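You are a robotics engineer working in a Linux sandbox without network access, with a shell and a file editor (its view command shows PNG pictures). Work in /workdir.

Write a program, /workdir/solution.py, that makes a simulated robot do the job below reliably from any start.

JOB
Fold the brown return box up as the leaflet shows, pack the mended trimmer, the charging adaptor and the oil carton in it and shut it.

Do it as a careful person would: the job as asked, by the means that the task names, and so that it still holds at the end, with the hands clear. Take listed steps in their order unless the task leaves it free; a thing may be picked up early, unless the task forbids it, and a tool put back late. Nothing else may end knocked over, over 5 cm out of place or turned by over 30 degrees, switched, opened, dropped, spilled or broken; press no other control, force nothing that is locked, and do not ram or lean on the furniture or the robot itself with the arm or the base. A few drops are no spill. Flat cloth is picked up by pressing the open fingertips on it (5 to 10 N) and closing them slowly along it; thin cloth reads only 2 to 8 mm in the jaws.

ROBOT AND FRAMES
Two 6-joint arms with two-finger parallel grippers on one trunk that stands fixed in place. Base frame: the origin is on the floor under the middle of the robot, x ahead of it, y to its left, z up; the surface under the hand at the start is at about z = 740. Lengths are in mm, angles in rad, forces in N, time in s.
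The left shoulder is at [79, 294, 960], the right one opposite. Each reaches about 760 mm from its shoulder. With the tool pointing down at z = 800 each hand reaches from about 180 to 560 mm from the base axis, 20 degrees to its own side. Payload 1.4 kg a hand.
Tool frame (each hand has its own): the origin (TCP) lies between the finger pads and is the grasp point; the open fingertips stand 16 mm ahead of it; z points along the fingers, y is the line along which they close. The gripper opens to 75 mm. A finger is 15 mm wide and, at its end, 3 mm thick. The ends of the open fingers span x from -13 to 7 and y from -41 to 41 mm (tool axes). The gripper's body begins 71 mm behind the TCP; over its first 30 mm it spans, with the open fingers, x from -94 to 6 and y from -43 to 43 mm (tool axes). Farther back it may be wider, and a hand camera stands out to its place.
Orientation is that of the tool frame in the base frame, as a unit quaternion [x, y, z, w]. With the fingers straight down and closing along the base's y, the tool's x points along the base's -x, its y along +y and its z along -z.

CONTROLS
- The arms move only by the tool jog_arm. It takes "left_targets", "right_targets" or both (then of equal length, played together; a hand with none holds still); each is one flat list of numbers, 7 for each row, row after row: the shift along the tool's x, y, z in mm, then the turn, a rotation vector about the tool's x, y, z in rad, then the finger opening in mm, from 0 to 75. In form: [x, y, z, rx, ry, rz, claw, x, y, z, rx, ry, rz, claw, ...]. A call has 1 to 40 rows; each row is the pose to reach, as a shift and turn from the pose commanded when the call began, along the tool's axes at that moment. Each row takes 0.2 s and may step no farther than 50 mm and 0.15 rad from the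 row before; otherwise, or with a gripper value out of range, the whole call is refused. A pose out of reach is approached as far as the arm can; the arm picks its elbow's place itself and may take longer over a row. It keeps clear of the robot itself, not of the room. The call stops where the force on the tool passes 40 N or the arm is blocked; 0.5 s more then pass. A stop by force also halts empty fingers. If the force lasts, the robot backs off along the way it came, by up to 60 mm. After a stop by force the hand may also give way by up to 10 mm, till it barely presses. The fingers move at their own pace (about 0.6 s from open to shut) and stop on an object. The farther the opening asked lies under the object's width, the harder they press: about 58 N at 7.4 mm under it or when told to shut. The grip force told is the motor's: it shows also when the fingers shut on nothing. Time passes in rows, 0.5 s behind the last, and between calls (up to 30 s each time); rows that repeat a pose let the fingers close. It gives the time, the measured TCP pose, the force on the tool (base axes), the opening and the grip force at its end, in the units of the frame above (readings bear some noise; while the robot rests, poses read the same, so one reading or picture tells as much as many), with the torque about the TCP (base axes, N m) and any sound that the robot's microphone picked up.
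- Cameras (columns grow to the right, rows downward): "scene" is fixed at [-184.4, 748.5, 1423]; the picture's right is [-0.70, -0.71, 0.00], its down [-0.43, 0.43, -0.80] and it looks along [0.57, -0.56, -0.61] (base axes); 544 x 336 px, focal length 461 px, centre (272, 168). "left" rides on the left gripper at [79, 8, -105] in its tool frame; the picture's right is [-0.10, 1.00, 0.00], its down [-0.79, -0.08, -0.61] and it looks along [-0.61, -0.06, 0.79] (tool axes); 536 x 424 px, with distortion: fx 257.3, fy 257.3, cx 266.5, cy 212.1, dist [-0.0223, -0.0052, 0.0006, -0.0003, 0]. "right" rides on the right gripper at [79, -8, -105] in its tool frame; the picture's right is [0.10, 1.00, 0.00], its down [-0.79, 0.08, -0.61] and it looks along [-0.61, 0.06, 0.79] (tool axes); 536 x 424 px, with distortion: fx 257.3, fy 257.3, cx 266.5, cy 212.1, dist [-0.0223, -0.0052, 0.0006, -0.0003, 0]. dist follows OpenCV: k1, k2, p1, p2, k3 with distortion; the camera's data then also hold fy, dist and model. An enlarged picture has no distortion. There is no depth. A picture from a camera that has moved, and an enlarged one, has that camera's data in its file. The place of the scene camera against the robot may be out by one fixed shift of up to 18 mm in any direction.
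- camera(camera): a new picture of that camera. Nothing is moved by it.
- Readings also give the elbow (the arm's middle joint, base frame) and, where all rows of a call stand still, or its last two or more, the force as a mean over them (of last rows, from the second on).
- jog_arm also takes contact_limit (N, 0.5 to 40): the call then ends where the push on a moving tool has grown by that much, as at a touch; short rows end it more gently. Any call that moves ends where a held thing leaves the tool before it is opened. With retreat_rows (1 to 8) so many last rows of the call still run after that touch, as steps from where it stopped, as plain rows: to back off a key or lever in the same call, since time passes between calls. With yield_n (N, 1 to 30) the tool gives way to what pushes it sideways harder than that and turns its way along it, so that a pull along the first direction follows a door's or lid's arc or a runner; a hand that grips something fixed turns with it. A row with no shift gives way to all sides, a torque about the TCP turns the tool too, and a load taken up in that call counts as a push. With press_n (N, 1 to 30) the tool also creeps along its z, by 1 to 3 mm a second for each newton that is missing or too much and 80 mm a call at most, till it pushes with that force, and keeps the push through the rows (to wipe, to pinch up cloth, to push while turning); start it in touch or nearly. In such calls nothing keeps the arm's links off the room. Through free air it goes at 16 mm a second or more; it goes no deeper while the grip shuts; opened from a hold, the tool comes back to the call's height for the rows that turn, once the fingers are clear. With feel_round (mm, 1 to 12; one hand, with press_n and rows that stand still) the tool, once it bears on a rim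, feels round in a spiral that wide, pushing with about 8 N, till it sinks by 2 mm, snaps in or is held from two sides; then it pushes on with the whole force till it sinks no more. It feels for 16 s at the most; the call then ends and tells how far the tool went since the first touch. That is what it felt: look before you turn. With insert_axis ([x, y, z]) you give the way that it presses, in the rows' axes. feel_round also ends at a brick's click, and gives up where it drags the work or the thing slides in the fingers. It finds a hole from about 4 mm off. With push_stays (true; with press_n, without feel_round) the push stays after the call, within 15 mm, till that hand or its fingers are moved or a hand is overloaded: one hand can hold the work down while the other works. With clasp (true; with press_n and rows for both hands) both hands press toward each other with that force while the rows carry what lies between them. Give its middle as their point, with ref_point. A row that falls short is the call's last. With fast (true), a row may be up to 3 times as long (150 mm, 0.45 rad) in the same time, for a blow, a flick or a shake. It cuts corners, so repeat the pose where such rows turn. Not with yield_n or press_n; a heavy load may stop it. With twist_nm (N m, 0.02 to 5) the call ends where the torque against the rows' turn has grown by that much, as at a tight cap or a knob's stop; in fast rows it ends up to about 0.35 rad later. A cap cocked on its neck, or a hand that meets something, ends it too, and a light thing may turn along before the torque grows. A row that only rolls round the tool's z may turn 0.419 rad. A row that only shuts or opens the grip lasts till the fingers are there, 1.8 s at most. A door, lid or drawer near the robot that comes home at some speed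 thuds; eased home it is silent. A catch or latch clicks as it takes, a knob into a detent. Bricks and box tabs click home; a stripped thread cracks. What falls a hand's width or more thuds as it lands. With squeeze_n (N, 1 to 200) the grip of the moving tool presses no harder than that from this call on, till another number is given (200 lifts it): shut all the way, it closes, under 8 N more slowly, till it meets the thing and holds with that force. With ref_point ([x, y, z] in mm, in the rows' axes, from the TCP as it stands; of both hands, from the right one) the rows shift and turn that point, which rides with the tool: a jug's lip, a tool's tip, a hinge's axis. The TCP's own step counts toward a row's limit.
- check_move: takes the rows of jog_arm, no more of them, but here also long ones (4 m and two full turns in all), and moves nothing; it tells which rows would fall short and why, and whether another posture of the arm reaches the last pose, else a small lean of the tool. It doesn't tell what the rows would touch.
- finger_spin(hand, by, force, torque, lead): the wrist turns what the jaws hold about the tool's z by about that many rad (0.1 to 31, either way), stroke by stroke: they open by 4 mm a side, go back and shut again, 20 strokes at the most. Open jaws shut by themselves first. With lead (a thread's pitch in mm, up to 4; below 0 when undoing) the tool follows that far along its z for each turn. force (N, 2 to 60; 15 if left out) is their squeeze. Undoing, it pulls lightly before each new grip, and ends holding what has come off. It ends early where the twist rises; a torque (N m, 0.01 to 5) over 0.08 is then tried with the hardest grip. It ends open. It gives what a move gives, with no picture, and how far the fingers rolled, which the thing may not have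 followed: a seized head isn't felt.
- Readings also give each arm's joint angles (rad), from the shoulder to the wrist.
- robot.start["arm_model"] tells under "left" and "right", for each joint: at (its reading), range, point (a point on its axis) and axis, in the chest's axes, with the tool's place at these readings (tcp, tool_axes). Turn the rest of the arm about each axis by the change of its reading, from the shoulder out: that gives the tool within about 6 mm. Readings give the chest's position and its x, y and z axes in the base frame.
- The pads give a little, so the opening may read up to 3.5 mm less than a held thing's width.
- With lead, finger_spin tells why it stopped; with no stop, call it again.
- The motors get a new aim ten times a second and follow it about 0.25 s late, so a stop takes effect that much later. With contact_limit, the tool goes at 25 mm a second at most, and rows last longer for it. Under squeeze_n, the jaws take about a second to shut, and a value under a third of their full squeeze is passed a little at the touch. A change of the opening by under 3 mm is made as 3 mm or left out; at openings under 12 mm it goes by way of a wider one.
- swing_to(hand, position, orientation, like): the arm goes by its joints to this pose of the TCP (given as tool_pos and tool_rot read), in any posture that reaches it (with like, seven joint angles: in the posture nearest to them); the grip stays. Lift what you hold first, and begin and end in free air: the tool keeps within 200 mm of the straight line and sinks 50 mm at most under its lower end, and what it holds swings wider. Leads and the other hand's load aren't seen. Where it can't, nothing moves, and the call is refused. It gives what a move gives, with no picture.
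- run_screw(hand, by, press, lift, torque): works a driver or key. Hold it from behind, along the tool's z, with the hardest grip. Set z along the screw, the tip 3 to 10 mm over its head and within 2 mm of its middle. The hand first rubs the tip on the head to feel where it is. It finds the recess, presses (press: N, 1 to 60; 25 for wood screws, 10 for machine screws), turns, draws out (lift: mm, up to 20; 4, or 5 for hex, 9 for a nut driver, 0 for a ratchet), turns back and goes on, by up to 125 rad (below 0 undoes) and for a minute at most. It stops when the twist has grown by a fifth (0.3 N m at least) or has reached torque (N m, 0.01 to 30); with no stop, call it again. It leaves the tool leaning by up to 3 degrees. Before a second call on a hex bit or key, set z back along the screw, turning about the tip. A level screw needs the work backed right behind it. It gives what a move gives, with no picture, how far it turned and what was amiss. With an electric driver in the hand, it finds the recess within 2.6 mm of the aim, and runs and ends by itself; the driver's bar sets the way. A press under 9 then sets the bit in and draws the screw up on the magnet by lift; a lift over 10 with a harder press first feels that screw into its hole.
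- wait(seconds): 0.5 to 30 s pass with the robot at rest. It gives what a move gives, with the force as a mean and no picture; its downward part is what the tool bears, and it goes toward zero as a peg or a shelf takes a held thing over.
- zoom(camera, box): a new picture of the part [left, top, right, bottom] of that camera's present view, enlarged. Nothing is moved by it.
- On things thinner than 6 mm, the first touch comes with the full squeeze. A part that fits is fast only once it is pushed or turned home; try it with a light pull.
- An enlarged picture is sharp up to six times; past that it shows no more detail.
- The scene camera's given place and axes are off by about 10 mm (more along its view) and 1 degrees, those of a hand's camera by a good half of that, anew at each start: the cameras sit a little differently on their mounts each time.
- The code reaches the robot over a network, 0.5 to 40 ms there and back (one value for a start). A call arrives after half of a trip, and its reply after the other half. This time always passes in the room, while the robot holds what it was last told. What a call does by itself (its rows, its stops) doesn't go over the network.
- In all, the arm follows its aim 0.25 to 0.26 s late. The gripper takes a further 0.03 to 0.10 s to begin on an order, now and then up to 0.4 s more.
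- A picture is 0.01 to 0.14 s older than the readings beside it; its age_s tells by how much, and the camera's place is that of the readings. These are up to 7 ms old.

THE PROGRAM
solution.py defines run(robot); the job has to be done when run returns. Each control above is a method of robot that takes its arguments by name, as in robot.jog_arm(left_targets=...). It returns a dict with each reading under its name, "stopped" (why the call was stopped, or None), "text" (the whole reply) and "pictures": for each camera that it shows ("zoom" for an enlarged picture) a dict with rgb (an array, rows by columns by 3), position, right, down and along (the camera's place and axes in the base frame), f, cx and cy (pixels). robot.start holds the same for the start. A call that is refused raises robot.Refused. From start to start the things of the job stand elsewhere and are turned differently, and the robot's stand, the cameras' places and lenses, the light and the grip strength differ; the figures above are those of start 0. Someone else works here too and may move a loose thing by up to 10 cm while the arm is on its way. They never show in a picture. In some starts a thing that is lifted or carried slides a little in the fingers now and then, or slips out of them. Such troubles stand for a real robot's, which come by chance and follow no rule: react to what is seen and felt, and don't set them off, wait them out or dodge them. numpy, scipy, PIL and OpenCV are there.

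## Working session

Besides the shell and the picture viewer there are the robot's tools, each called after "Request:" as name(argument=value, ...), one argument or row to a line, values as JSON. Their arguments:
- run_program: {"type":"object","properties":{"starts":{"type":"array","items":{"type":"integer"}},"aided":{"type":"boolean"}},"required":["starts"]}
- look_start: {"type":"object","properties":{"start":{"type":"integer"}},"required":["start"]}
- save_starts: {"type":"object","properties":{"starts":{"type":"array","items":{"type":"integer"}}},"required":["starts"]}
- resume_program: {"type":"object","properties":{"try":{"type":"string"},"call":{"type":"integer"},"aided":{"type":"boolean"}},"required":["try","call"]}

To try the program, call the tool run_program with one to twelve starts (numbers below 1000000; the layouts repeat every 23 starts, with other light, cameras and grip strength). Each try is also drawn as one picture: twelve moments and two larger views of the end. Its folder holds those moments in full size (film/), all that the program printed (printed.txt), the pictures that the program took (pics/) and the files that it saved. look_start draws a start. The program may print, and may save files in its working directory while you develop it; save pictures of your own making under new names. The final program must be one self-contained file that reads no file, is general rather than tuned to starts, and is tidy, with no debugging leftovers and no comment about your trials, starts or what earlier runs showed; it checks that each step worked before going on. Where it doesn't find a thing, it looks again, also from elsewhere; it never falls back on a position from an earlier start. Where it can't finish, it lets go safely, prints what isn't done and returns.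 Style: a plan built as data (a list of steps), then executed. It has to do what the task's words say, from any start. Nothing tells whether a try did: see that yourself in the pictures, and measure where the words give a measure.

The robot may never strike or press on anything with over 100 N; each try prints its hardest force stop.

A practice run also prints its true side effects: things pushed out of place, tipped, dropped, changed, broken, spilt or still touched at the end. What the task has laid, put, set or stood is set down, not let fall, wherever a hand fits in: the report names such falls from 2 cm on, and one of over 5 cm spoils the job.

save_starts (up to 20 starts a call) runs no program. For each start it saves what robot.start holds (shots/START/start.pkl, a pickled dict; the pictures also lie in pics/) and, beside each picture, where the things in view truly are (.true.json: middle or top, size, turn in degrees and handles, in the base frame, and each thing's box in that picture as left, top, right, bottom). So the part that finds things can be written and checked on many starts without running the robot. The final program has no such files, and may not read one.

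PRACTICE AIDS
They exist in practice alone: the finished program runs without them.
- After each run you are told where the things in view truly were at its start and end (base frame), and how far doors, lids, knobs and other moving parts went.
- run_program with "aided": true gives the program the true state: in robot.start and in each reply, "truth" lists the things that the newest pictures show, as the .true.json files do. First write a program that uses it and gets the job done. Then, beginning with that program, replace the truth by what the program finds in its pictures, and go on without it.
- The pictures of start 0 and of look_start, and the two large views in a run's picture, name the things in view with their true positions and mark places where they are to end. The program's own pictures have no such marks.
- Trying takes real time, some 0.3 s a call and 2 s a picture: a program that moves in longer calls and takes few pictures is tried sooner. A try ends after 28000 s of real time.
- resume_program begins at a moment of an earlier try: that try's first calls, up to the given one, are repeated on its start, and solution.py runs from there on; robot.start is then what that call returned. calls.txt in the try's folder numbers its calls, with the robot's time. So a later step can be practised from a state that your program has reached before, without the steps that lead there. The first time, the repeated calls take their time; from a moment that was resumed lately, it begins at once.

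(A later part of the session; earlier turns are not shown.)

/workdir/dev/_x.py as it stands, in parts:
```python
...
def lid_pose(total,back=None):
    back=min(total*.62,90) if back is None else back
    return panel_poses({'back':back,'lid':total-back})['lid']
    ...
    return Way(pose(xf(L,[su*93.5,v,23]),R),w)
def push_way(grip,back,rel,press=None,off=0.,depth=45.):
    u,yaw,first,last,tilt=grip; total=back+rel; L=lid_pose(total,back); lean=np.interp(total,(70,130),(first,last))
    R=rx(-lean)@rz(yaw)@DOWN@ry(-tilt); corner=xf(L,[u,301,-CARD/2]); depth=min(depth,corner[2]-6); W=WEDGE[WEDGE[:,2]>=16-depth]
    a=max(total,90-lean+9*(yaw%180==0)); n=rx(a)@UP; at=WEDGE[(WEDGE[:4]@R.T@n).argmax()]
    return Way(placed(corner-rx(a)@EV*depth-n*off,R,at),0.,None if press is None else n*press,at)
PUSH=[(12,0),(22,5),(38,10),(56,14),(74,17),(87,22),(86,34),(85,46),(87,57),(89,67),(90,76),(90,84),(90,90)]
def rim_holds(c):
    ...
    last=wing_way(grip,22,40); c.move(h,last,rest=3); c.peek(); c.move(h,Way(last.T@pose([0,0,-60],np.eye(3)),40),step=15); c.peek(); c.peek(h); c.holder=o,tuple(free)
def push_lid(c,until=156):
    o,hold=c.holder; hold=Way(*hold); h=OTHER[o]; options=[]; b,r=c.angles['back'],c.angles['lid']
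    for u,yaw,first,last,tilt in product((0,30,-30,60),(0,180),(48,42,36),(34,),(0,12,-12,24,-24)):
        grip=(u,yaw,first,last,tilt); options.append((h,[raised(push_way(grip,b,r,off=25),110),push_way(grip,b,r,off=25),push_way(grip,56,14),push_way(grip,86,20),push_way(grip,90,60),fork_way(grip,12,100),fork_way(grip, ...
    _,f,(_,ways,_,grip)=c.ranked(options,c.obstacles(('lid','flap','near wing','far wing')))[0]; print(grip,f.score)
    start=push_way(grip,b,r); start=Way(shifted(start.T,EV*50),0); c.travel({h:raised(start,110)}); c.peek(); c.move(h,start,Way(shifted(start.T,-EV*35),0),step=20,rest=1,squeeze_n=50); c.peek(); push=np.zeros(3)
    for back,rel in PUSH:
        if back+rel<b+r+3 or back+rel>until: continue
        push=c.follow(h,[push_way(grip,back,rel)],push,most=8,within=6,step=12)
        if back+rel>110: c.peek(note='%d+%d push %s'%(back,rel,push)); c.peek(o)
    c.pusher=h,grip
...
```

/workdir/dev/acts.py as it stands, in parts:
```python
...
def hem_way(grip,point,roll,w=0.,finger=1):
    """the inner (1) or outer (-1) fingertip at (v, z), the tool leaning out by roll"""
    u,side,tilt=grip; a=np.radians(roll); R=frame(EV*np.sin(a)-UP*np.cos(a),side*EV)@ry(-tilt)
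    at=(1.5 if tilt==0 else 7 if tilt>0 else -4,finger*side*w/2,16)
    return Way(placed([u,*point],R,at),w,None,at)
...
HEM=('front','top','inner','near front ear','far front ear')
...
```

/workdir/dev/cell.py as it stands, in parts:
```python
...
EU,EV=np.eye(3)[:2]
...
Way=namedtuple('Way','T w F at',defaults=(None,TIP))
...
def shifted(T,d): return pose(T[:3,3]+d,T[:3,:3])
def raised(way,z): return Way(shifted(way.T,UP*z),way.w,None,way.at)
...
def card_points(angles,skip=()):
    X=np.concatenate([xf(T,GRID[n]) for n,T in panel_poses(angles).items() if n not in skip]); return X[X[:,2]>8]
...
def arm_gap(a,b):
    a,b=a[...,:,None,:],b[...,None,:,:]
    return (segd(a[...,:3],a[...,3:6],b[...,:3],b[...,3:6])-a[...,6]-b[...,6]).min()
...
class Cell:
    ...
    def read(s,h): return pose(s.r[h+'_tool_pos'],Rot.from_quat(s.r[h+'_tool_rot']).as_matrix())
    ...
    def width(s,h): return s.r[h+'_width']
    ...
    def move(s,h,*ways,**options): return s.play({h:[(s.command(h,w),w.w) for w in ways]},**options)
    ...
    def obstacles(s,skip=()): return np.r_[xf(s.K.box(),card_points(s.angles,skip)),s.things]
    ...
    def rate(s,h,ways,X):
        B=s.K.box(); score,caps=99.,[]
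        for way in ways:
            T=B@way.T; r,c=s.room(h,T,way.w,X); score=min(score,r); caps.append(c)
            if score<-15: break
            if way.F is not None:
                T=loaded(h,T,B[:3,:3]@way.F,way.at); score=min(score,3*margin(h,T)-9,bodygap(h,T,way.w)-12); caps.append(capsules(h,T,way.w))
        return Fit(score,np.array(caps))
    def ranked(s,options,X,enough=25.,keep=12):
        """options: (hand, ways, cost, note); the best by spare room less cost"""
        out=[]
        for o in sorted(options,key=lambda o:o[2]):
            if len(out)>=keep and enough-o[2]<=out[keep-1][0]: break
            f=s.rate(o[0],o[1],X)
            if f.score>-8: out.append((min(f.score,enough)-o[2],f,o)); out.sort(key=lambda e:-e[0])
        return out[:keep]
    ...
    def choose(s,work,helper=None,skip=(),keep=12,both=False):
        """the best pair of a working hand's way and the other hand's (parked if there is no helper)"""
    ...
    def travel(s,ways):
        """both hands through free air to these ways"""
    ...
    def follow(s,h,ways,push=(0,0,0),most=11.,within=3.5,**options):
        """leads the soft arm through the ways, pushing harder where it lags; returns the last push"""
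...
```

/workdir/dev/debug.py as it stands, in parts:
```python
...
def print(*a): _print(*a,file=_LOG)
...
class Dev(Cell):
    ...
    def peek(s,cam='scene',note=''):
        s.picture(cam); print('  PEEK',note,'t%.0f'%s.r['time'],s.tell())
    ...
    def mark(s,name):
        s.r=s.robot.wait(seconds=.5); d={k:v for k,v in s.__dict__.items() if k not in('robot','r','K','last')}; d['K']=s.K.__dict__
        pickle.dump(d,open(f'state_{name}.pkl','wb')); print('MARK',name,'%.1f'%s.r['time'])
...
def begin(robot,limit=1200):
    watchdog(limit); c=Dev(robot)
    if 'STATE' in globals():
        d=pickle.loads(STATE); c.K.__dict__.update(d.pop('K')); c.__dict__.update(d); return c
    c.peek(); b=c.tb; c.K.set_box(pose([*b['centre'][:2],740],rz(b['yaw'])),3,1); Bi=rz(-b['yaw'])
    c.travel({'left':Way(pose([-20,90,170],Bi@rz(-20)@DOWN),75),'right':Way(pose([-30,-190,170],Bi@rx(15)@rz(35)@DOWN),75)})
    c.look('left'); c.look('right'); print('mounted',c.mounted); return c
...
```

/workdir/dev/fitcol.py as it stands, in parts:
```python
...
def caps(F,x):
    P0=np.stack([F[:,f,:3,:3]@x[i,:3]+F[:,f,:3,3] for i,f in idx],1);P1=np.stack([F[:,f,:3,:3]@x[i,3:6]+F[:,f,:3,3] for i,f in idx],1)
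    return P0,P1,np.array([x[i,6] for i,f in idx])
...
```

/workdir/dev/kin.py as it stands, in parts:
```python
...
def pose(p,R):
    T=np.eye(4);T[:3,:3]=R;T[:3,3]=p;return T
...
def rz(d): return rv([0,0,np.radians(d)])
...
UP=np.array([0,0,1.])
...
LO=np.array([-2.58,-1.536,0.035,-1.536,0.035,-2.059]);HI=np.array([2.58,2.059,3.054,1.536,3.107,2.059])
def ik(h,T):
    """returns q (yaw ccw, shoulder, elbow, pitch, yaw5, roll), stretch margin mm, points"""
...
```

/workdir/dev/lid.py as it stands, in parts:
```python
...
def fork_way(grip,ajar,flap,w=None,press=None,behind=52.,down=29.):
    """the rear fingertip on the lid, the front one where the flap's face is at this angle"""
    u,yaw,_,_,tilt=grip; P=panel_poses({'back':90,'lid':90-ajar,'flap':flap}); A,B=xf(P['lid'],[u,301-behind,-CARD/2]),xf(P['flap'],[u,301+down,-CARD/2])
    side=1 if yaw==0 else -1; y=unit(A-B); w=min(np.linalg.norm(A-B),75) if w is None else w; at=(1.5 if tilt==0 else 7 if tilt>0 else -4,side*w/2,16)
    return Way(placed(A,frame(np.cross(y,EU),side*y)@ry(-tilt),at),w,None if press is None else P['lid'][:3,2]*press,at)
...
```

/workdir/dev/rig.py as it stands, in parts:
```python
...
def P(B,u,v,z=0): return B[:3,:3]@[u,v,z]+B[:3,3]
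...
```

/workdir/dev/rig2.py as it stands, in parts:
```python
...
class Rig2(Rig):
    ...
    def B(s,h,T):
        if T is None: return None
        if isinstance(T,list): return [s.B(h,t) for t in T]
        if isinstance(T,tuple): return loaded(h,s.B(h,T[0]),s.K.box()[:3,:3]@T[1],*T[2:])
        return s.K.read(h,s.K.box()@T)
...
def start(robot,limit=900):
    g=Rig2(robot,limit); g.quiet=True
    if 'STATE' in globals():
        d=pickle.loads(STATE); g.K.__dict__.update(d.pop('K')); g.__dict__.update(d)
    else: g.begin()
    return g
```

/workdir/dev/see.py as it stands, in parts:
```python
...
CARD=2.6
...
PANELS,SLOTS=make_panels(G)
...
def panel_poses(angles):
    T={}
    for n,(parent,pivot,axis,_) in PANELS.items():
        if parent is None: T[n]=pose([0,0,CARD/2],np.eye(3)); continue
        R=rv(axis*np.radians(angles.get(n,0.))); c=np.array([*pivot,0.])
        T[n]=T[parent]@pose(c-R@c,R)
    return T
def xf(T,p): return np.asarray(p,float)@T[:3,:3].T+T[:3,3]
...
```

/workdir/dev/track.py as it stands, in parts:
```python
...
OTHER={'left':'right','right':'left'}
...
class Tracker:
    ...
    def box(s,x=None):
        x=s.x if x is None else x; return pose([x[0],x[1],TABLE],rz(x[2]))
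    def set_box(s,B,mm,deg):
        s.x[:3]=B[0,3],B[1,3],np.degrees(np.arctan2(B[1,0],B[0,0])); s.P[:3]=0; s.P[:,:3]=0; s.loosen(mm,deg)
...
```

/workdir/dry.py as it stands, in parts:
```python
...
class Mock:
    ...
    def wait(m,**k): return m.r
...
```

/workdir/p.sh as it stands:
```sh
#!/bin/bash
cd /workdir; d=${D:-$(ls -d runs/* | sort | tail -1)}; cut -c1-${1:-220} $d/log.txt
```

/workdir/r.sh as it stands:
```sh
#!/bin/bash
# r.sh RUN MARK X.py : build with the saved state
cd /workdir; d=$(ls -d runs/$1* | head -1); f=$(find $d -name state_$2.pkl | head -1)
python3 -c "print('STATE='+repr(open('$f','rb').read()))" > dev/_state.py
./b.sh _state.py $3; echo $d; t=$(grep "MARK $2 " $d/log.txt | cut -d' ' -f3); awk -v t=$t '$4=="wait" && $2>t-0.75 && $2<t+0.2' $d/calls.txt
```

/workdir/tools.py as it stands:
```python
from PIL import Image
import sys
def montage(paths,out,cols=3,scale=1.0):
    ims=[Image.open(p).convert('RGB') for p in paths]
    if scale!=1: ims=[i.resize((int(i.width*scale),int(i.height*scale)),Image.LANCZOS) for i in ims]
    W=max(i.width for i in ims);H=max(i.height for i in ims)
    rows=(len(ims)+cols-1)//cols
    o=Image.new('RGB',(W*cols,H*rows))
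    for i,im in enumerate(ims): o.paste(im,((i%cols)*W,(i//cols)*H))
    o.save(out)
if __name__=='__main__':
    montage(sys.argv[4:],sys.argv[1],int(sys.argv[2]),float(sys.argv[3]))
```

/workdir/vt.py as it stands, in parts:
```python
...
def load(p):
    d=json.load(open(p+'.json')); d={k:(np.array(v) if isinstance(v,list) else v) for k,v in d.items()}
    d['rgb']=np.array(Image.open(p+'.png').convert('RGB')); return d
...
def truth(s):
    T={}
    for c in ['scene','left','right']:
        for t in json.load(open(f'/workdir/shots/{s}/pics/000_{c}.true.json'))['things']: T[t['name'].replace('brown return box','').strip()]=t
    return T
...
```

View /workdir/tmp/a.png

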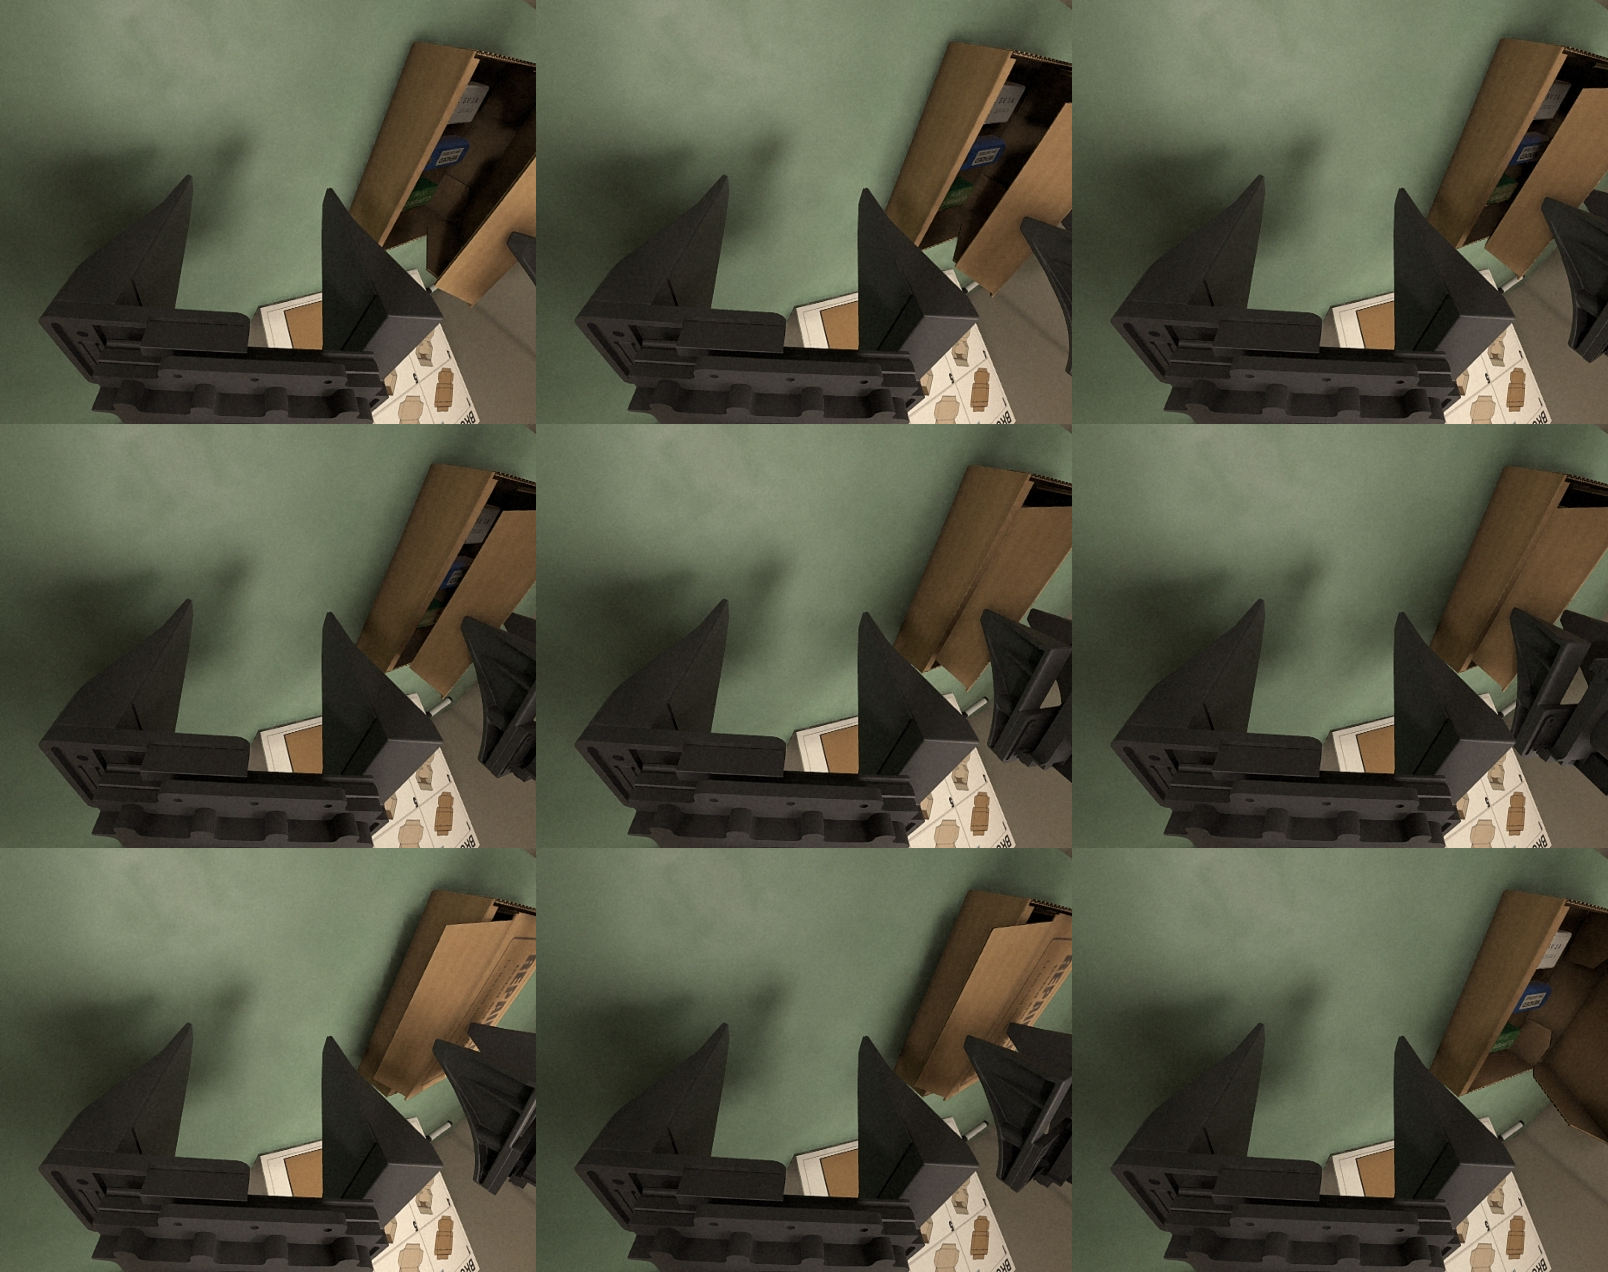

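```bash
cd /workdir; cat > t11.py <<'E'
import sys,pickle,time
src=''.join(open('dev/'+f).read() for f in 'kin.py see.py track.py cell.py acts.py lid.py'.split()); exec(src)
class R: start=pickle.load(open('shots/13/start.pkl','rb'))
c=Cell(R); c.angles={'near':89,'far':89,'near front ear':90,'far front ear':90,'near back ear':90,'far back ear':90,'front':90,'top':77,'inner':102,'near wing':92,'far wing':92,'flap':62}
for x,y,yaw in ((400,148,3),(420,100,0),(380,100,0),(420,60,0),(420,100,15),(420,100,-15),(450,120,5)):
    c.K.set_box(pose([x,y,740],rz(yaw)),1,1); t=time.time()
    X=np.concatenate([xf(c.K.box(),card_points({**c.angles,'back':88,'lid':a,'flap':f},HEM+('near','far'))) for a,f in ((35,62),(45,62),(55,62),(60,62),(65,95),(75,100))])
    H=[];F=[]
    for u,side,lean,tilt in product((-30,-50,-70,50),(1,-1),(27,35,43,50),(0,15,-15,30,-30)):
        if np.hypot(lean,tilt)>54: continue
        way=hem_way((u,side,tilt),(-83,55),lean)._replace(F=np.array([0,0,-10.])); f=c.rate('right',[way],X)
        if f.score>0: H.append((f,(u,side,lean,tilt)))
    for u,yw,tilt in product((-25,0,25,50),(0,180),(0,12,-12,24,-24,34,-34)):
        grip=(u,yw,0,0,tilt); f=c.rate('left',[fork_way(grip,30,40),fork_way(grip,25,100),fork_way(grip,12,101)],np.zeros((0,3)))
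        if f.score>0: F.append((f,(u,yw,tilt)))
    out=sorted([(round(min(a.score,b.score,arm_gap(a.caps[:,None],b.caps[None])-10)),p,q) for a,p in H for b,q in F if abs(p[0]-q[0])<=80],reverse=True)
    print(x,y,yaw,len(H),len(F),out[:4],round(time.time()-t))
E
timeout 500 python3 t11.py
```

```text
400 148 3 34 15 [(5, (50, 1, 50, 15), (-25, 0, 34)), (5, (-30, 1, 43, 30), (50, 0, 12)), (3, (50, 1, 50, 0), (25, 0, 34)), (3, (50, 1, 50, 0), (0, 0, 34))] 1
420 100 0 36 11 [(5, (50, 1, 50, 15), (-25, 0, 34)), (5, (-50, 1, 43, 30), (25, 0, 12)), (3, (50, 1, 50, 0), (25, 0, 34)), (3, (50, 1, 50, 0), (0, 0, 34))] 1
380 100 0 32 14 [(5, (50, 1, 50, 15), (-25, 0, 34)), (3, (50, 1, 50, 0), (0, 0, 34)), (3, (50, 1, 50, 0), (-25, 0, 34)), (3, (50, 1, 50, 0), (-25, 0, 24))] 1
420 60 0 38 9 [(3, (50, 1, 50, 0), (25, 0, 34)), (3, (50, 1, 50, 0), (0, 0, 34)), (3, (50, 1, 50, 0), (-25, 0, 34)), (3, (50, 1, 50, 0), (-25, 0, 24))] 1
420 100 15 34 9 [(-4, (50, 1, 50, 15), (-25, 0, 34)), (-6, (-30, 1, 43, 30), (50, 0, 24)), (-6, (-50, 1, 43, 30), (25, 0, 24)), (-7, (-70, 1, 43, 30), (0, 0, 24))] 1
420 100 -15 43 14 [(5, (50, 1, 50, 15), (-25, 0, 34)), (4, (50, 1, 43, 15), (-25, 0, 34)), (3, (50, 1, 50, 15), (-25, 0, 24)), (3, (50, 1, 50, 0), (25, 0, 34))] 1
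450 120 5 37 10 [(3, (50, 1, 50, 15), (-25, 0, 34)), (3, (50, 1, 50, 0), (25, 0, 34)), (3, (50, 1, 50, 0), (0, 0, 34)), (3, (50, 1, 50, 0), (-25, 0, 34))] 1
```

```bash
cd /workdir; python3 - <<'E'
s=open('dev/lid.py').read(); s=s[:s.index('def push_lid')]
s=s.replace("def push_way(grip,back,rel,press=None,off=0.,depth=45.):\n    u,yaw,first,last,tilt=grip; total=back+rel;","def push_way(grip,back,rel,press=None,off=0.):\n    u,yaw,first,last,tilt=grip; total=back+rel; depth=np.interp(total,(100,146),(45,96));")
s=s.replace("(87,57),(89,67),(90,76),(90,84),(90,90)]","(87,57)]")
s+='''def astride(p,lean,side,tilt,w,finger,press=None):
    """the rear (1) or front (-1) fingertip at p, the jaws across the box's front, the tool leaning to the front"""
    return hem_way((p[0],side,tilt),p[1:],lean,w,finger)._replace(F=press)
def corner_way(grip,lean,w):
    u,yaw,_,_,tilt=grip; return astride(xf(lid_pose(147,90),[u,204.6,-CARD/2]),-lean,1 if yaw==0 else -1,tilt,w,-1)
def fork_way(grip,ajar,flap,lean=None,w=None,press=None,down=28.):
    """the rear fingertip on the lid, the front one where the flap's face is at this angle"""
    u,side,tilt,behind=grip; P=panel_poses({'back':90,'lid':90-ajar,'flap':flap}); A,B=xf(P['lid'],[u,301-behind,-CARD/2]),xf(P['flap'],[u,301+down,-CARD/2]); d=A-B
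    return astride(A,np.degrees(np.arctan2(d[2],d[1])) if lean is None else lean,side,tilt,np.linalg.norm(d) if w is None else w,1,None if press is None else -UP*press)
def push_lid(c):
    o,hold=c.holder; hold=Way(*hold); h=OTHER[o]; pushes,forks=[],[]; b,r=c.angles['back'],c.angles['lid']
    for u,yaw,first,tilt in product((0,30,-30),(0,180),(48,42,36),(0,12,-12,24,-24)):
        grip=(u,yaw,first,34,tilt); pushes.append((h,[corner_way(grip,40,75),raised(push_way(grip,b,r,off=25),110),push_way(grip,b,r,off=25),push_way(grip,56,14),push_way(grip,86,20)],(48-first+9)*.5+abs(u)*.1+abs(tilt)*.3,grip))
    for u,side,tilt,behind in product((0,25,-25),(1,-1),(0,12,-12,24,-24),(35,25)):
        grip=(u,side,tilt,behind); forks.append((o,[raised(fork_way(grip,32,45),30),fork_way(grip,22,104),fork_way(grip,12,101),fork_way(grip,0,0,20,65,10)],abs(u)*.15+abs(tilt)*.3+(35-behind)*.2,grip))
    pushes=[(h,ways[:1],cost,grip) for _,_,(_,ways,cost,grip) in c.ranked(pushes,c.obstacles(('lid','flap','near wing','far wing')),keep=20)]
    (_,_,_,grip),(_,_,_,fork)=c.choose(pushes,forks,skip=list(PANELS)[1:-1],both=True)
    start=push_way(grip,b,r); start=Way(shifted(start.T,EV*50),0); c.travel({h:raised(start,110)}); c.move(h,start,Way(shifted(start.T,-EV*35),0),step=20,rest=1,squeeze_n=50); push=np.zeros(3)
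    push=c.follow(h,[push_way(grip,back,rel) for back,rel in PUSH if back+rel>b+r+3],push,most=8,within=6,step=12); c.peek(note='pushed')
    c.follow(h,[corner_way(grip,28,0),corner_way(grip,28,75),corner_way(grip,40,75)],push*.5,most=4,within=3,step=12); c.peek(note='corner'); c.peek(h)
    c.pusher=h,grip,fork
def tuck(c):
    h,hold=c.holder; hold=Way(*hold); o,corner,grip=c.pusher; S=c.angles['flap']; above=raised(fork_way(grip,33,40),35)
    c.move(h,hold,step=15); c.move(h,Way(shifted(hold.T,UP*8),0),Way(shifted(hold.T,UP*10-EV*70),0),Way(shifted(above.T,-EV*95),above.w),above,rest=1); c.peek(h,'above')
    push=c.follow(h,[fork_way(grip,33,S-20)],most=4,within=3,step=12); c.peek(note='open'); c.peek(h)
    for g,f in ((29,S),(26,88),(22,104),(17,104),(12,102)):
        push=c.follow(h,[fork_way(grip,g,f)],push,most=8,within=3,step=8,squeeze_n=40); c.peek(note='%d %d %s w%.0f'%(g,f,push,c.width(h))); c.peek(h)
    c.mark('in')
    push=c.follow(h,[fork_way(grip,11,70),fork_way(grip,10,0,18,65)],push*.5,most=8,within=4,step=12); c.peek(note='in'); c.peek(h)
    c.move(h,fork_way(grip,5,0,18,65,6),fork_way(grip,0,0,18,65,14),step=6,rest=5); c.peek(note='pressed')
    away=corner_way(corner,40,75); c.move(o,Way(shifted(away.T,EV*20),75),Way(shifted(away.T,EV*60+UP*60),75)); c.peek(o); c.mark('shut')
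    free=fork_way(grip,0,0,18,65); c.move(h,free,step=6); c.move(h,raised(free,20),step=6); c.peek(); c.move(h,raised(free,120)); c.peek(); c.r=c.robot.wait(seconds=30); c.peek(); c.peek(h)
'''
open('dev/lid.py','w').write(s)
E
cat > dev/e33.py <<'E'
def run(robot):
    c=begin(robot); c.tracing=False
    push_lid(c); c.mark('ajar')
    if c.angles['lid']>47 or 'DRY' in globals(): tuck(c)
E
cat dev/lid.py dev/e33.py > dev/_x.py; ./r.sh 062 lifted _x.py; timeout 300 python3 dry.py 13 398 149 5 | tail -15
```

```text
runs/062_start13
901 1330.1 s wait
  plan left [0, 0, 48, 34, 12] | (-25, 1, 24, 25) spare -4 0.1s
MARK ajar 0.0
!!! tuck c.move(h,hold,step=15); c.move(h,Way(shifted(hold.T,UP*8),0),Way(shift | gap,body,margin [71. 99. -7.]
!!! follow if not s.move(h,way._replace(F=push+(0 if way.F is None else way.F)),r | gap,body,margin [58. 98.  1.]
MARK in 0.0
MARK shut 0.0
dry ok 28
```

```bash
cd /workdir; cat > t11.py <<'E'
import sys,pickle,time
src=''.join(open('dev/'+f).read() for f in 'kin.py see.py track.py cell.py acts.py lid.py'.split()); exec(src)
np.set_printoptions(precision=0,suppress=True,linewidth=200)
class R: start=pickle.load(open('shots/13/start.pkl','rb'))
c=Cell(R); print(np.degrees(LO),np.degrees(HI))
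for x,y,yaw in ((400,148,3),(420,90,0)):
    c.K.set_box(pose([x,y,740],rz(yaw)),1,1); B=c.K.box()
    for grip in ((0,1,0,25),(0,1,12,25),(0,1,24,25),(0,1,34,25),(0,-1,-24,25)):
        print(grip,[(np.degrees(ik('right',B@w.T)[0][1:]),round(ik('right',B@w.T)[1])) for w in (raised(fork_way(grip,33,40),35),fork_way(grip,33,45),fork_way(grip,22,104))])
E
timeout 500 python3 t11.py
```

```text
[-148.  -88.    2.  -88.    2. -118.] [148. 118. 175.  88. 178. 118.]
(0, 1, 0, 25) [(array([ 71.,  14., 104.,  82.,  46.]), -90), (array([74., 14., 99., 83., 45.]), -72), (array([ 50.,  70.,  39., 118.,  39.]), 61)]
(0, 1, 12, 25) [(array([69., 14., 98., 73., 47.]), -62), (array([72., 14., 93., 75., 46.]), -42), (array([ 41.,  87.,  21., 109.,  45.]), 102)]
(0, 1, 24, 25) [(array([68., 14., 91., 64., 47.]), -28), (array([71., 14., 86., 66., 47.]), -7), (array([ 34., 101.,   5.,  98.,  49.]), 143)]
(0, 1, 34, 25) [(array([63., 24., 80., 57., 46.]), 2), (array([54., 48., 62., 58., 46.]), 23), (array([ 30., 110.,  -7.,  88.,  52.]), 173)]
(0, -1, -24, 25) [(array([  50.,   54.,   73.,   64., -125.]), 31), (array([  48.,   65.,   61.,   65., -125.]), 51), (array([  30.,  117.,   -7.,   92., -123.]), 195)]
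(0, 1, 0, 25) [(array([ 70.,  14., 105.,  81.,  43.]), -62), (array([ 73.,  14., 100.,  83.,  42.]), -43), (array([ 45.,  79.,  37., 119.,  35.]), 81)]
(0, 1, 12, 25) [(array([68., 14., 98., 73., 44.]), -33), (array([71., 14., 93., 75., 43.]), -12), (array([ 36.,  95.,  19., 111.,  41.]), 124)]
(0, 1, 24, 25) [(array([60., 26., 85., 65., 44.]), 3), (array([52., 49., 68., 66., 44.]), 24), (array([ 29., 109.,   2., 101.,  46.]), 168)]
(0, 1, 34, 25) [(array([45., 56., 64., 57., 43.]), 35), (array([43., 68., 52., 59., 43.]), 56), (array([ 26., 118., -10.,  91.,  49.]), 200)]
(0, -1, -24, 25) [(array([  39.,   72.,   64.,   64., -128.]), 65), (array([  39.,   81.,   53.,   65., -128.]), 85), (array([  25.,  125.,  -11.,   94., -126.]), 225)]
```

```bash
cd /workdir; python3 - <<'E'
s=open('dev/lid.py').read()
a=s.index('def fork_way'); b=s.index('def push_lid')
s=s[:a]+'''def fork_way(grip,ajar,flap,w=38.):
    """the front fingertip where the flap's face is at this angle, the rear one over the lid"""
    u,side,tilt=grip; P=panel_poses({'back':90,'lid':90-ajar,'flap':flap})['flap']
    return astride(xf(P,[u,329,-CARD/2]),max(52-ajar,30),side,tilt,w,-1)
def press_way(grip,ajar,lean=24,w=62,press=None):
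    u,side,tilt=grip; return astride(xf(lid_pose(180-ajar,90),[u,275,-CARD/2]),lean,side,tilt,w,1,None if press is None else -UP*press)
'''+s[b:]
s=s.replace("for u,side,tilt,behind in product((0,25,-25),(1,-1),(0,12,-12,24,-24),(35,25)):","for u,side,tilt in product((0,25,-25),(1,-1),(0,12,-12,24,-24)):")
s=s.replace("grip=(u,side,tilt,behind); forks.append((o,[raised(fork_way(grip,32,45),30),fork_way(grip,22,104),fork_way(grip,12,101),fork_way(grip,0,0,20,65,10)],abs(u)*.15+abs(tilt)*.3+(35-behind)*.2,grip))","grip=(u,side,tilt); forks.append((o,[raised(fork_way(grip,33,40),20),fork_way(grip,22,104),fork_way(grip,12,101),press_way(grip,0,press=12)],abs(u)*.15+abs(tilt)*.3,grip))")
s=s.replace("raised(fork_way(grip,33,40),35)","raised(fork_way(grip,33,40),20)").replace("[fork_way(grip,11,70),fork_way(grip,10,0,18,65)]","[press_way(grip,11,32,42),press_way(grip,10)]")
s=s.replace("fork_way(grip,5,0,18,65,6),fork_way(grip,0,0,18,65,14)","press_way(grip,5,press=6),press_way(grip,0,press=14)").replace("free=fork_way(grip,0,0,18,65)","free=press_way(grip,0)").replace("c.move(h,raised(free,120))","c.move(h,Way(shifted(free.T,UP*90-EV*120),75))")
open('dev/lid.py','w').write(s)
E
cat dev/lid.py dev/e33.py > dev/_x.py; ./r.sh 062 lifted _x.py; timeout 300 python3 dry.py 13 398 149 5 | tail -15
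```

```text
runs/062_start13
901 1330.1 s wait
  plan left [0, 0, 48, 34, 12] | (0, 1, 0) spare 21 0.1s
MARK ajar 0.0
MARK in 0.0
MARK shut 0.0
dry ok 28
```

Request:
resume_program(
  try="062_start13",
  call=901,
  aided=true,
)

```text
start 13: the program ran to its end; ended at 1424 s after 66 calls; force stops 0; side effects: none; picture: runs/063_start13/film.png
truly, at the start (base frame, mm): brown return box middle [415.0, 76.0, 741.0], turned -4.0 degrees; mended trimmer middle [373.0, -177.0, 752.0], turned -173.0 degrees; brown return box inside top [415.0, 77.0, 743.0], turned -4.0 degrees; charging adaptor middle [474.0, -297.0, 752.0], turned 2.0 degrees; oil carton middle [589.0, -210.0, 752.0], turned 174.0 degrees; brown return box left side middle [288.0, 85.0, 741.0], turned to 0.0 degrees (shut 90.0, open 0.0); brown return box left back ear middle [296.0, 196.0, 741.0], turned to 0.0 degrees (shut 90.0, open 0.0); brown return box left front ear middle [280.0, -28.0, 741.0], turned to -0.0 degrees (shut 90.0, open 0.0); brown return box back wall middle [423.0, 188.0, 741.0], turned to -0.0 degrees (shut 90.0, open 0.0); brown return box front wall middle [407.0, -36.0, 741.0], turned to -0.0 degrees (shut 90.0, open 0.0); brown return box wall top middle [405.0, -65.0, 741.0], turned to -0.0 degrees (shut 90.0, open 0.0); brown return box inner wall middle [403.0, -93.0, 741.0], turned to -0.0 degrees (shut 90.0, open 0.0); brown return box right side middle [542.0, 67.0, 741.0], turned to 0.0 degrees (shut 90.0, open 0.0); brown return box left lid wing middle [314.0, 306.0, 741.0], turned to 0.0 degrees (shut 90.0, open 0.0); brown return box lid middle [430.0, 294.0, 741.0], turned to 0.0 degrees (shut 90.0, open 0.0); brown return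 box right back ear middle [549.0, 178.0, 741.0], turned to 0.0 degrees (shut 90.0, open 0.0)
truly, at the end (base frame, mm): brown return box back wall middle [391.0, 239.0, 767.0], turned to 87.7 degrees (shut 90.0, open 0.0); brown return box left back ear middle [318.0, 229.0, 767.0], turned to 89.5 degrees (shut 90.0, open 0.0); brown return box lid middle [397.0, 159.0, 789.0], turned to 94.6 degrees (shut 90.0, open 0.0); brown return box wall top middle [404.0, 68.0, 793.0], turned to 77.0 degrees (shut 90.0, open 0.0); brown return box front wall middle [404.0, 65.0, 767.0], turned to 89.6 degrees (shut 90.0, open 0.0); brown return box inner wall middle [404.0, 72.0, 769.0], turned to 102.0 degrees (shut 90.0, open 0.0); brown return box left lid wing middle [301.0, 148.0, 769.0], turned to 90.5 degrees (shut 90.0, open 0.0); brown return box right side middle [499.0, 160.0, 767.0], turned to 89.6 degrees (shut 90.0, open 0.0); brown return box left side middle [296.0, 143.0, 767.0], turned to 89.6 degrees (shut 90.0, open 0.0); leaflet middle [753.0, 137.0, 873.0], turned -100.0 degrees
truly, parts that move: brown return box left side turns from 90 (shut) to 0 (open) degrees: 0 at the start, 0 to 89.6 on the way, 89.6 at the end; brown return box left back ear turns from 90 (shut) to 0 (open) degrees: 0 at the start, 0 to 92.6 on the way, 89.5 at the end; brown return box left front ear turns from 90 (shut) to 0 (open) degrees: -0 at the start, -0 to -0 on the way, -0 at the end; brown return box back wall turns from 90 (shut) to 0 (open) degrees: -0 at the start, -0 to 90.5 on the way, 87.7 at the end; brown return box front wall turns from 90 (shut) to 0 (open) degrees: -0 at the start, -0 to 90.5 on the way, 89.6 at the end; brown return box wall top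 turns from 90 (shut) to 0 (open) degrees: -0 at the start, -0 to 77.4 on the way, 77 at the end; brown return box inner wall turns from 90 (shut) to 0 (open) degrees: -0 at the start, -0 to 102 on the way, 102 at the end; brown return box right side turns from 90 (shut) to 0 (open) degrees: 0 at the start, 0 to 89.6 on the way, 89.6 at the end
```

```bash
cd /workdir; ./p.sh 170 | grep -v '^\[' | grep -v BAD | grep -v 'PEEK  t[0-9]* $'; d=$(ls -d runs/* | sort | tail -1)/pics; python3 tools.py tmp/a.png 3 .9 $(ls $d | grep -E '(right|left).png' | sort -n | tail -12 | sed "s#^#$d/#")
```

```text
  plan left [0, 0, 48, 34, 12] | (0, 1, 0) spare 21 0.1s
  PEEK pushed t1353 lid=48 back=90 fbe=90 nbe=90
  PEEK corner t1358 lid=55
MARK ajar 1358.8
  PEEK above t1363 box 398,150,1 y5 t0 
  PEEK open t1364 
  PEEK 29 66 [ 0.   0.4 -1.3] w38 t1366 flap=70 lid=57
  PEEK 26 88 [ 0.1  0.8 -1.7] w38 t1368 flap=76 lid=64
  PEEK 22 104 [ 0.3  1.7 -1.3] w38 t1371 box 398,151,1 y5 t0 flap=85 back=86 lid=74
  PEEK 17 104 [0.3 0.6 0.8] w38 t1374 flap=90 lid=78
  PEEK 12 102 [0.3 0.3 0.8] w38 t1375 box 398,152,1 y5 t0 flap=92 lid=81
MARK in 1376.1
  PEEK in t1380 
  PEEK pressed t1385 box 398,151,1 y5 t0 flap=88 back=90 lid=92 nbe=93
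MARK shut 1387.5
  PEEK  t1392 flap=85 lid=95 back=88 nbe=90
```

View /workdir/tmp/a.png

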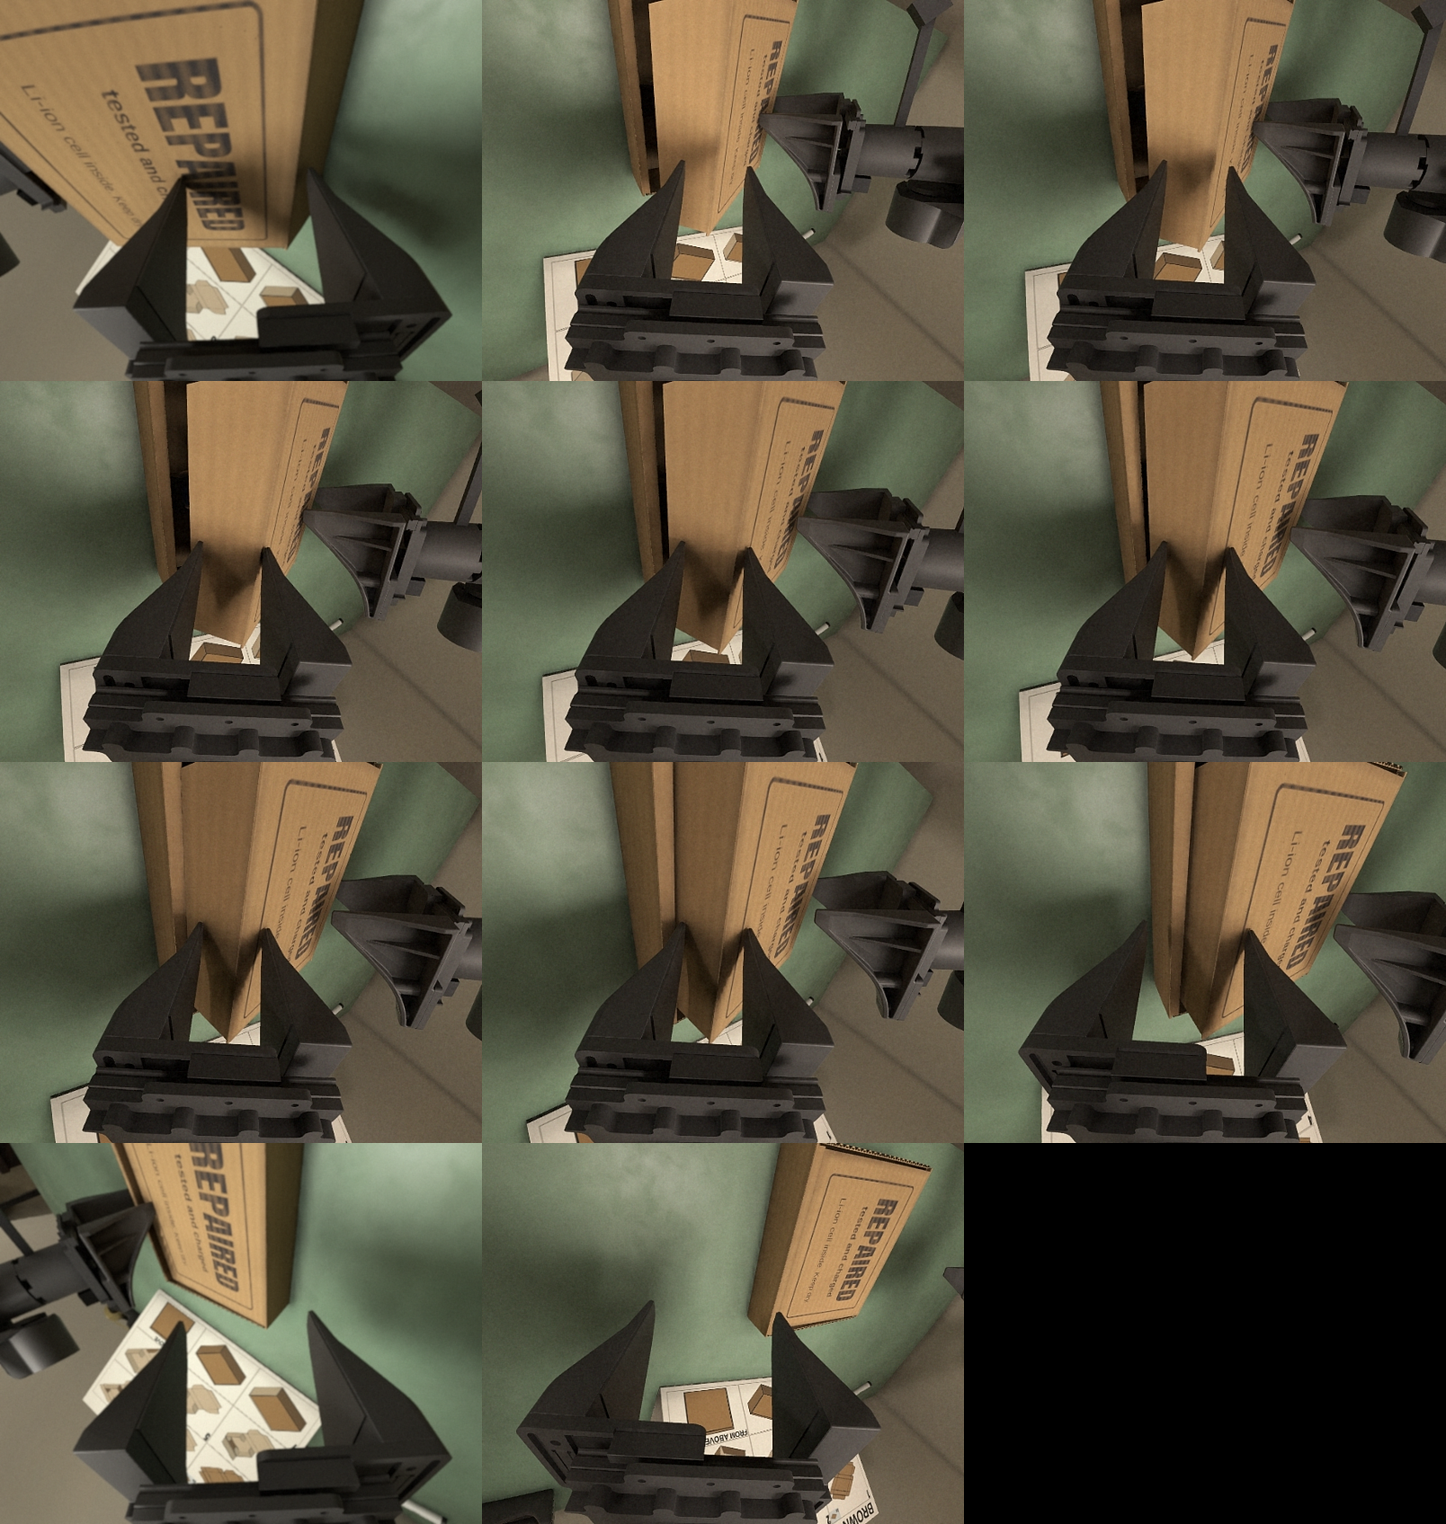

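```bash
cd /workdir; for d in runs/*; do echo -n "$(basename $d):$(ls $d/pics 2>/dev/null | grep -cE '(left|right).png') "; done; echo; ls runs/063_start13 runs/063_start13/pics | head -40; cat runs/063_start13/pics/$(ls runs/063_start13/pics | grep 'right.json' | head -1); sed -n 900,912p runs/063_start13/calls.txt | cut -c1-200; python3 -c "import black" ; python3 -c "import yapf"; python3 -c "import autopep8"; python3 -c "import numba"; python3 -c "import sklearn"; python3 -V; python3 -c "import cv2,scipy,numpy;print(cv2.__version__,scipy.__version__,numpy.__version__)"
```

```text
003_start0:2 004_start4:6 005_start4:10 006_start4:5 007_start4:2 008_start1:17 009_start1:17 010_start1:2 011_start1:17 012_start4:8 013_start3:35 013_start9:34 014_start4:2 015_start4:20 016_start9:20 017_start1:8 018_start1:27 019_start9:4 020_start1:14 021_start1:26 022_start3:16 023_start3:46 024_start3:54 025_start3:11 026_start3:7 027_start3:0 028_start9:31 029_start9:64 030_start9:47 031_start9:30 032_start13:88 033_start13:95 034_start13:7 035_start13:25 036_start13:47 037_start13:35 038_start13:40 039_start13:41 040_start13:20 041_start13:21 042_start13:30 043_start13:58 044_start13:22 045_start13:64 046_start13:16 047_start13:32 048_start13:70 049_start13:46 050_start13:77 051_start13:11 052_start13:66 053_start13:15 054_start13:7 055_start13:6 056_start13:7 057_start13:8 058_start13:0 059_start13:59 060_start13:15 061_start13:3 062_start13:25 063_start13:11 
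runs/063_start13:
calls.txt
film
film.png
log.txt
pics
printed.txt
solution.py
state_ajar.pkl
state_in.pkl
state_shut.pkl

runs/063_start13/pics:
1000_right.json
1000_right.png
1002_scene.json
1002_scene.png
1003_right.json
1003_right.png
1007_scene.json
1007_scene.png
1008_right.json
1008_right.png
1012_scene.json
1012_scene.png
1013_right.json
1013_right.png
1015_scene.json
1015_scene.png
1016_right.json
1016_right.png
1022_scene.json
1022_scene.png
1023_right.json
1023_right.png
1025_scene.json
1025_scene.png
1027_left.json
1027_left.png
1031_scene.json
{"position": [324.5, 17.8, 973.3], "right": [-0.1542, 0.8395, 0.521], "down": [0.7956, -0.2072, 0.5692], "along": [0.5859, 0.5022, -0.636], "f": 257.3, "cx": 266.5, "cy": 212.1, "fy": 257.3, "dist": [-0.0223, -0.0052, 0.0006, -0.0003, 0], "model": "radial", "age_s": 0.039}900 1329.1 s camera
901 1330.1 s wait
902 1336.2 s jog_arm
903 1338.6 s jog_arm
904 1340.1 s jog_arm
905 1341.0 s jog_arm
906 1343.2 s jog_arm
907 1345.1 s jog_arm
908 1347.0 s jog_arm
909 1348.8 s jog_arm
910 1349.9 s jog_arm
911 1351.0 s jog_arm
912 1352.0 s jog_arm
Python 3.13.15
4.12.0 1.16.1 2.3.5Traceback (most recent call last):
  File "<string>", line 1, in <module>
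    import black
ModuleNotFoundError: No module named 'black'
Traceback (most recent call last):
  File "<string>", line 1, in <module>
    import yapf
ModuleNotFoundError: No module named 'yapf'
Traceback (most recent call last):
  File "<string>", line 1, in <module>
    import autopep8
ModuleNotFoundError: No module named 'autopep8'
Traceback (most recent call last):
  File "<string>", line 1, in <module>
    import numba
ModuleNotFoundError: No module named 'numba'
Traceback (most recent call last):
  File "<string>", line 1, in <module>
    import sklearn
ModuleNotFoundError: No module named 'sklearn'
```

```bash
cd /workdir; python3 - <<'E'
from vt import *
for s in range(23):
    T=truth(s); f=lambda k:'%4.0f,%4.0f,%4.0f'%(*T[k]['centre'][:2],T[k]['yaw']) if k in T else '      -       '
    print('%2d'%s,'|'.join(f(k) for k in ('','leaflet','mended trimmer','charging adaptor','oil carton')),[ (k[:6],[round(x) for x in T[k]['centre'][:2]]) for k in T if k not in('','leaflet','mended trimmer','charging adaptor','oil carton') and 'now' not in T[k] and 'inside' not in k],T['']['centre'][2])
print({k:v for k,v in truth(13).items() if 'now' not in v and k in('leaflet','marker pen','tape dispenser','charging adaptor')})
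E
python3 tools.py tmp/a.png 4 .72 $(for s in 0 1 2 5 7 8 11 12 14 15 16 19 20 21 22 10; do echo shots/$s/pics/000_scene.png; done)
```

```text
 0  436, 260, -12|      -       | 333,-117,  14| 552,  30,  70| 469,-142, 152 [] 741.0
 1  450,  99,   2|      -       | 507,-148,  16| 376,-335, 177| 569,-307, -99 [] 741.0
 2  324, 239,  31|      -       | 432,   9,  18| 265,-142, -18| 284, -58,-171 [] 741.0
 3  354,  88,  -1|      -       | 530,-230, 141| 224,-325,-150| 383,-392,-143 [] 741.0
 4  388, 132,   8|      -       | 464,-161,-176| 319,-219,  29| 435,-299,  94 [] 741.0
 5  380,  28,   4|      -       | 527,-190,-167| 297,-235, -32| 384,-363,  89 [] 741.0
 6  452, 115,  10|      -       | 516,-214,  28| 506,-339,  -7| 315,-275, -99 [] 741.0
 7  480, 190, -10|      -       | 396, -81,   8| 456,-210, 108| 506, -86, -77 [] 741.0
 8  477,  83,  -2|      -       | 581,-183, -12| 417,-340,-156| 537,-309,-112 [] 741.0
 9  387, 118,  -7|      -       | 516,-151,-147| 517,-331, -91| 275,-158, -47 [] 741.0
10  320,  76,   7|      -       | 332,-225,  20| 266,-310, -21| 188,-144,-167 [] 741.0
11  476, 181,  21|      -       | 521, -65,   6| 495,-182, -45| 623,-143, -60 [] 741.0
12  510, 237,  41|      -       | 590,  12,-144| 488,-143, 144| 643,-149, 145 [] 741.0
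13  415,  76,  -4|      -       | 373,-177,-173| 474,-297,   2| 589,-210, 174 [] 741.0
14  529,  60,  29|      -       | 603,-262,  80| 473,-240, 155| 362,-202, -33 [] 741.0
15  392, 125,  38|      -       | 301,-256,  32| 311,-131,-148| 421,-176,  94 [] 741.0
16  489,  90,   7|      -       | 567,-153,-156| 694,-199, 163| 436,-190,-124 [] 741.0
17  360, 138,  29|      -       | 419,-252, 103| 251,-138,   2| 297,-267,-116 [] 741.0
18  367,  70,   3|      -       | 425,-163, 146| 283,-177,  -9| 330,-319,-160 [] 741.0
19  337,  33,  18|      -       | 551,-184,-124| 330,-272,  63| 431,-226, 139 [] 741.0
20  440, 207,  -5|      -       | 462, -89,-158| 444,-212, -57| 620, -35,-164 [] 741.0
21  421,  32,  21|      -       | 512,-218,-169| 256,-169,  86| 369,-243,-144 [] 741.0
22  433, 194,  13|      -       | 556,-121, 114| 337,-195,-156| 426,-115, 110 [] 741.0
{'charging adaptor': {'name': 'charging adaptor', 'centre': [474.0, -297.0, 752.0], 'size': [68.0, 38.0, 25.0], 'yaw': 2.0, 'tilt': 0, 'foot_top_z': [740.0, 765.0]}}
```

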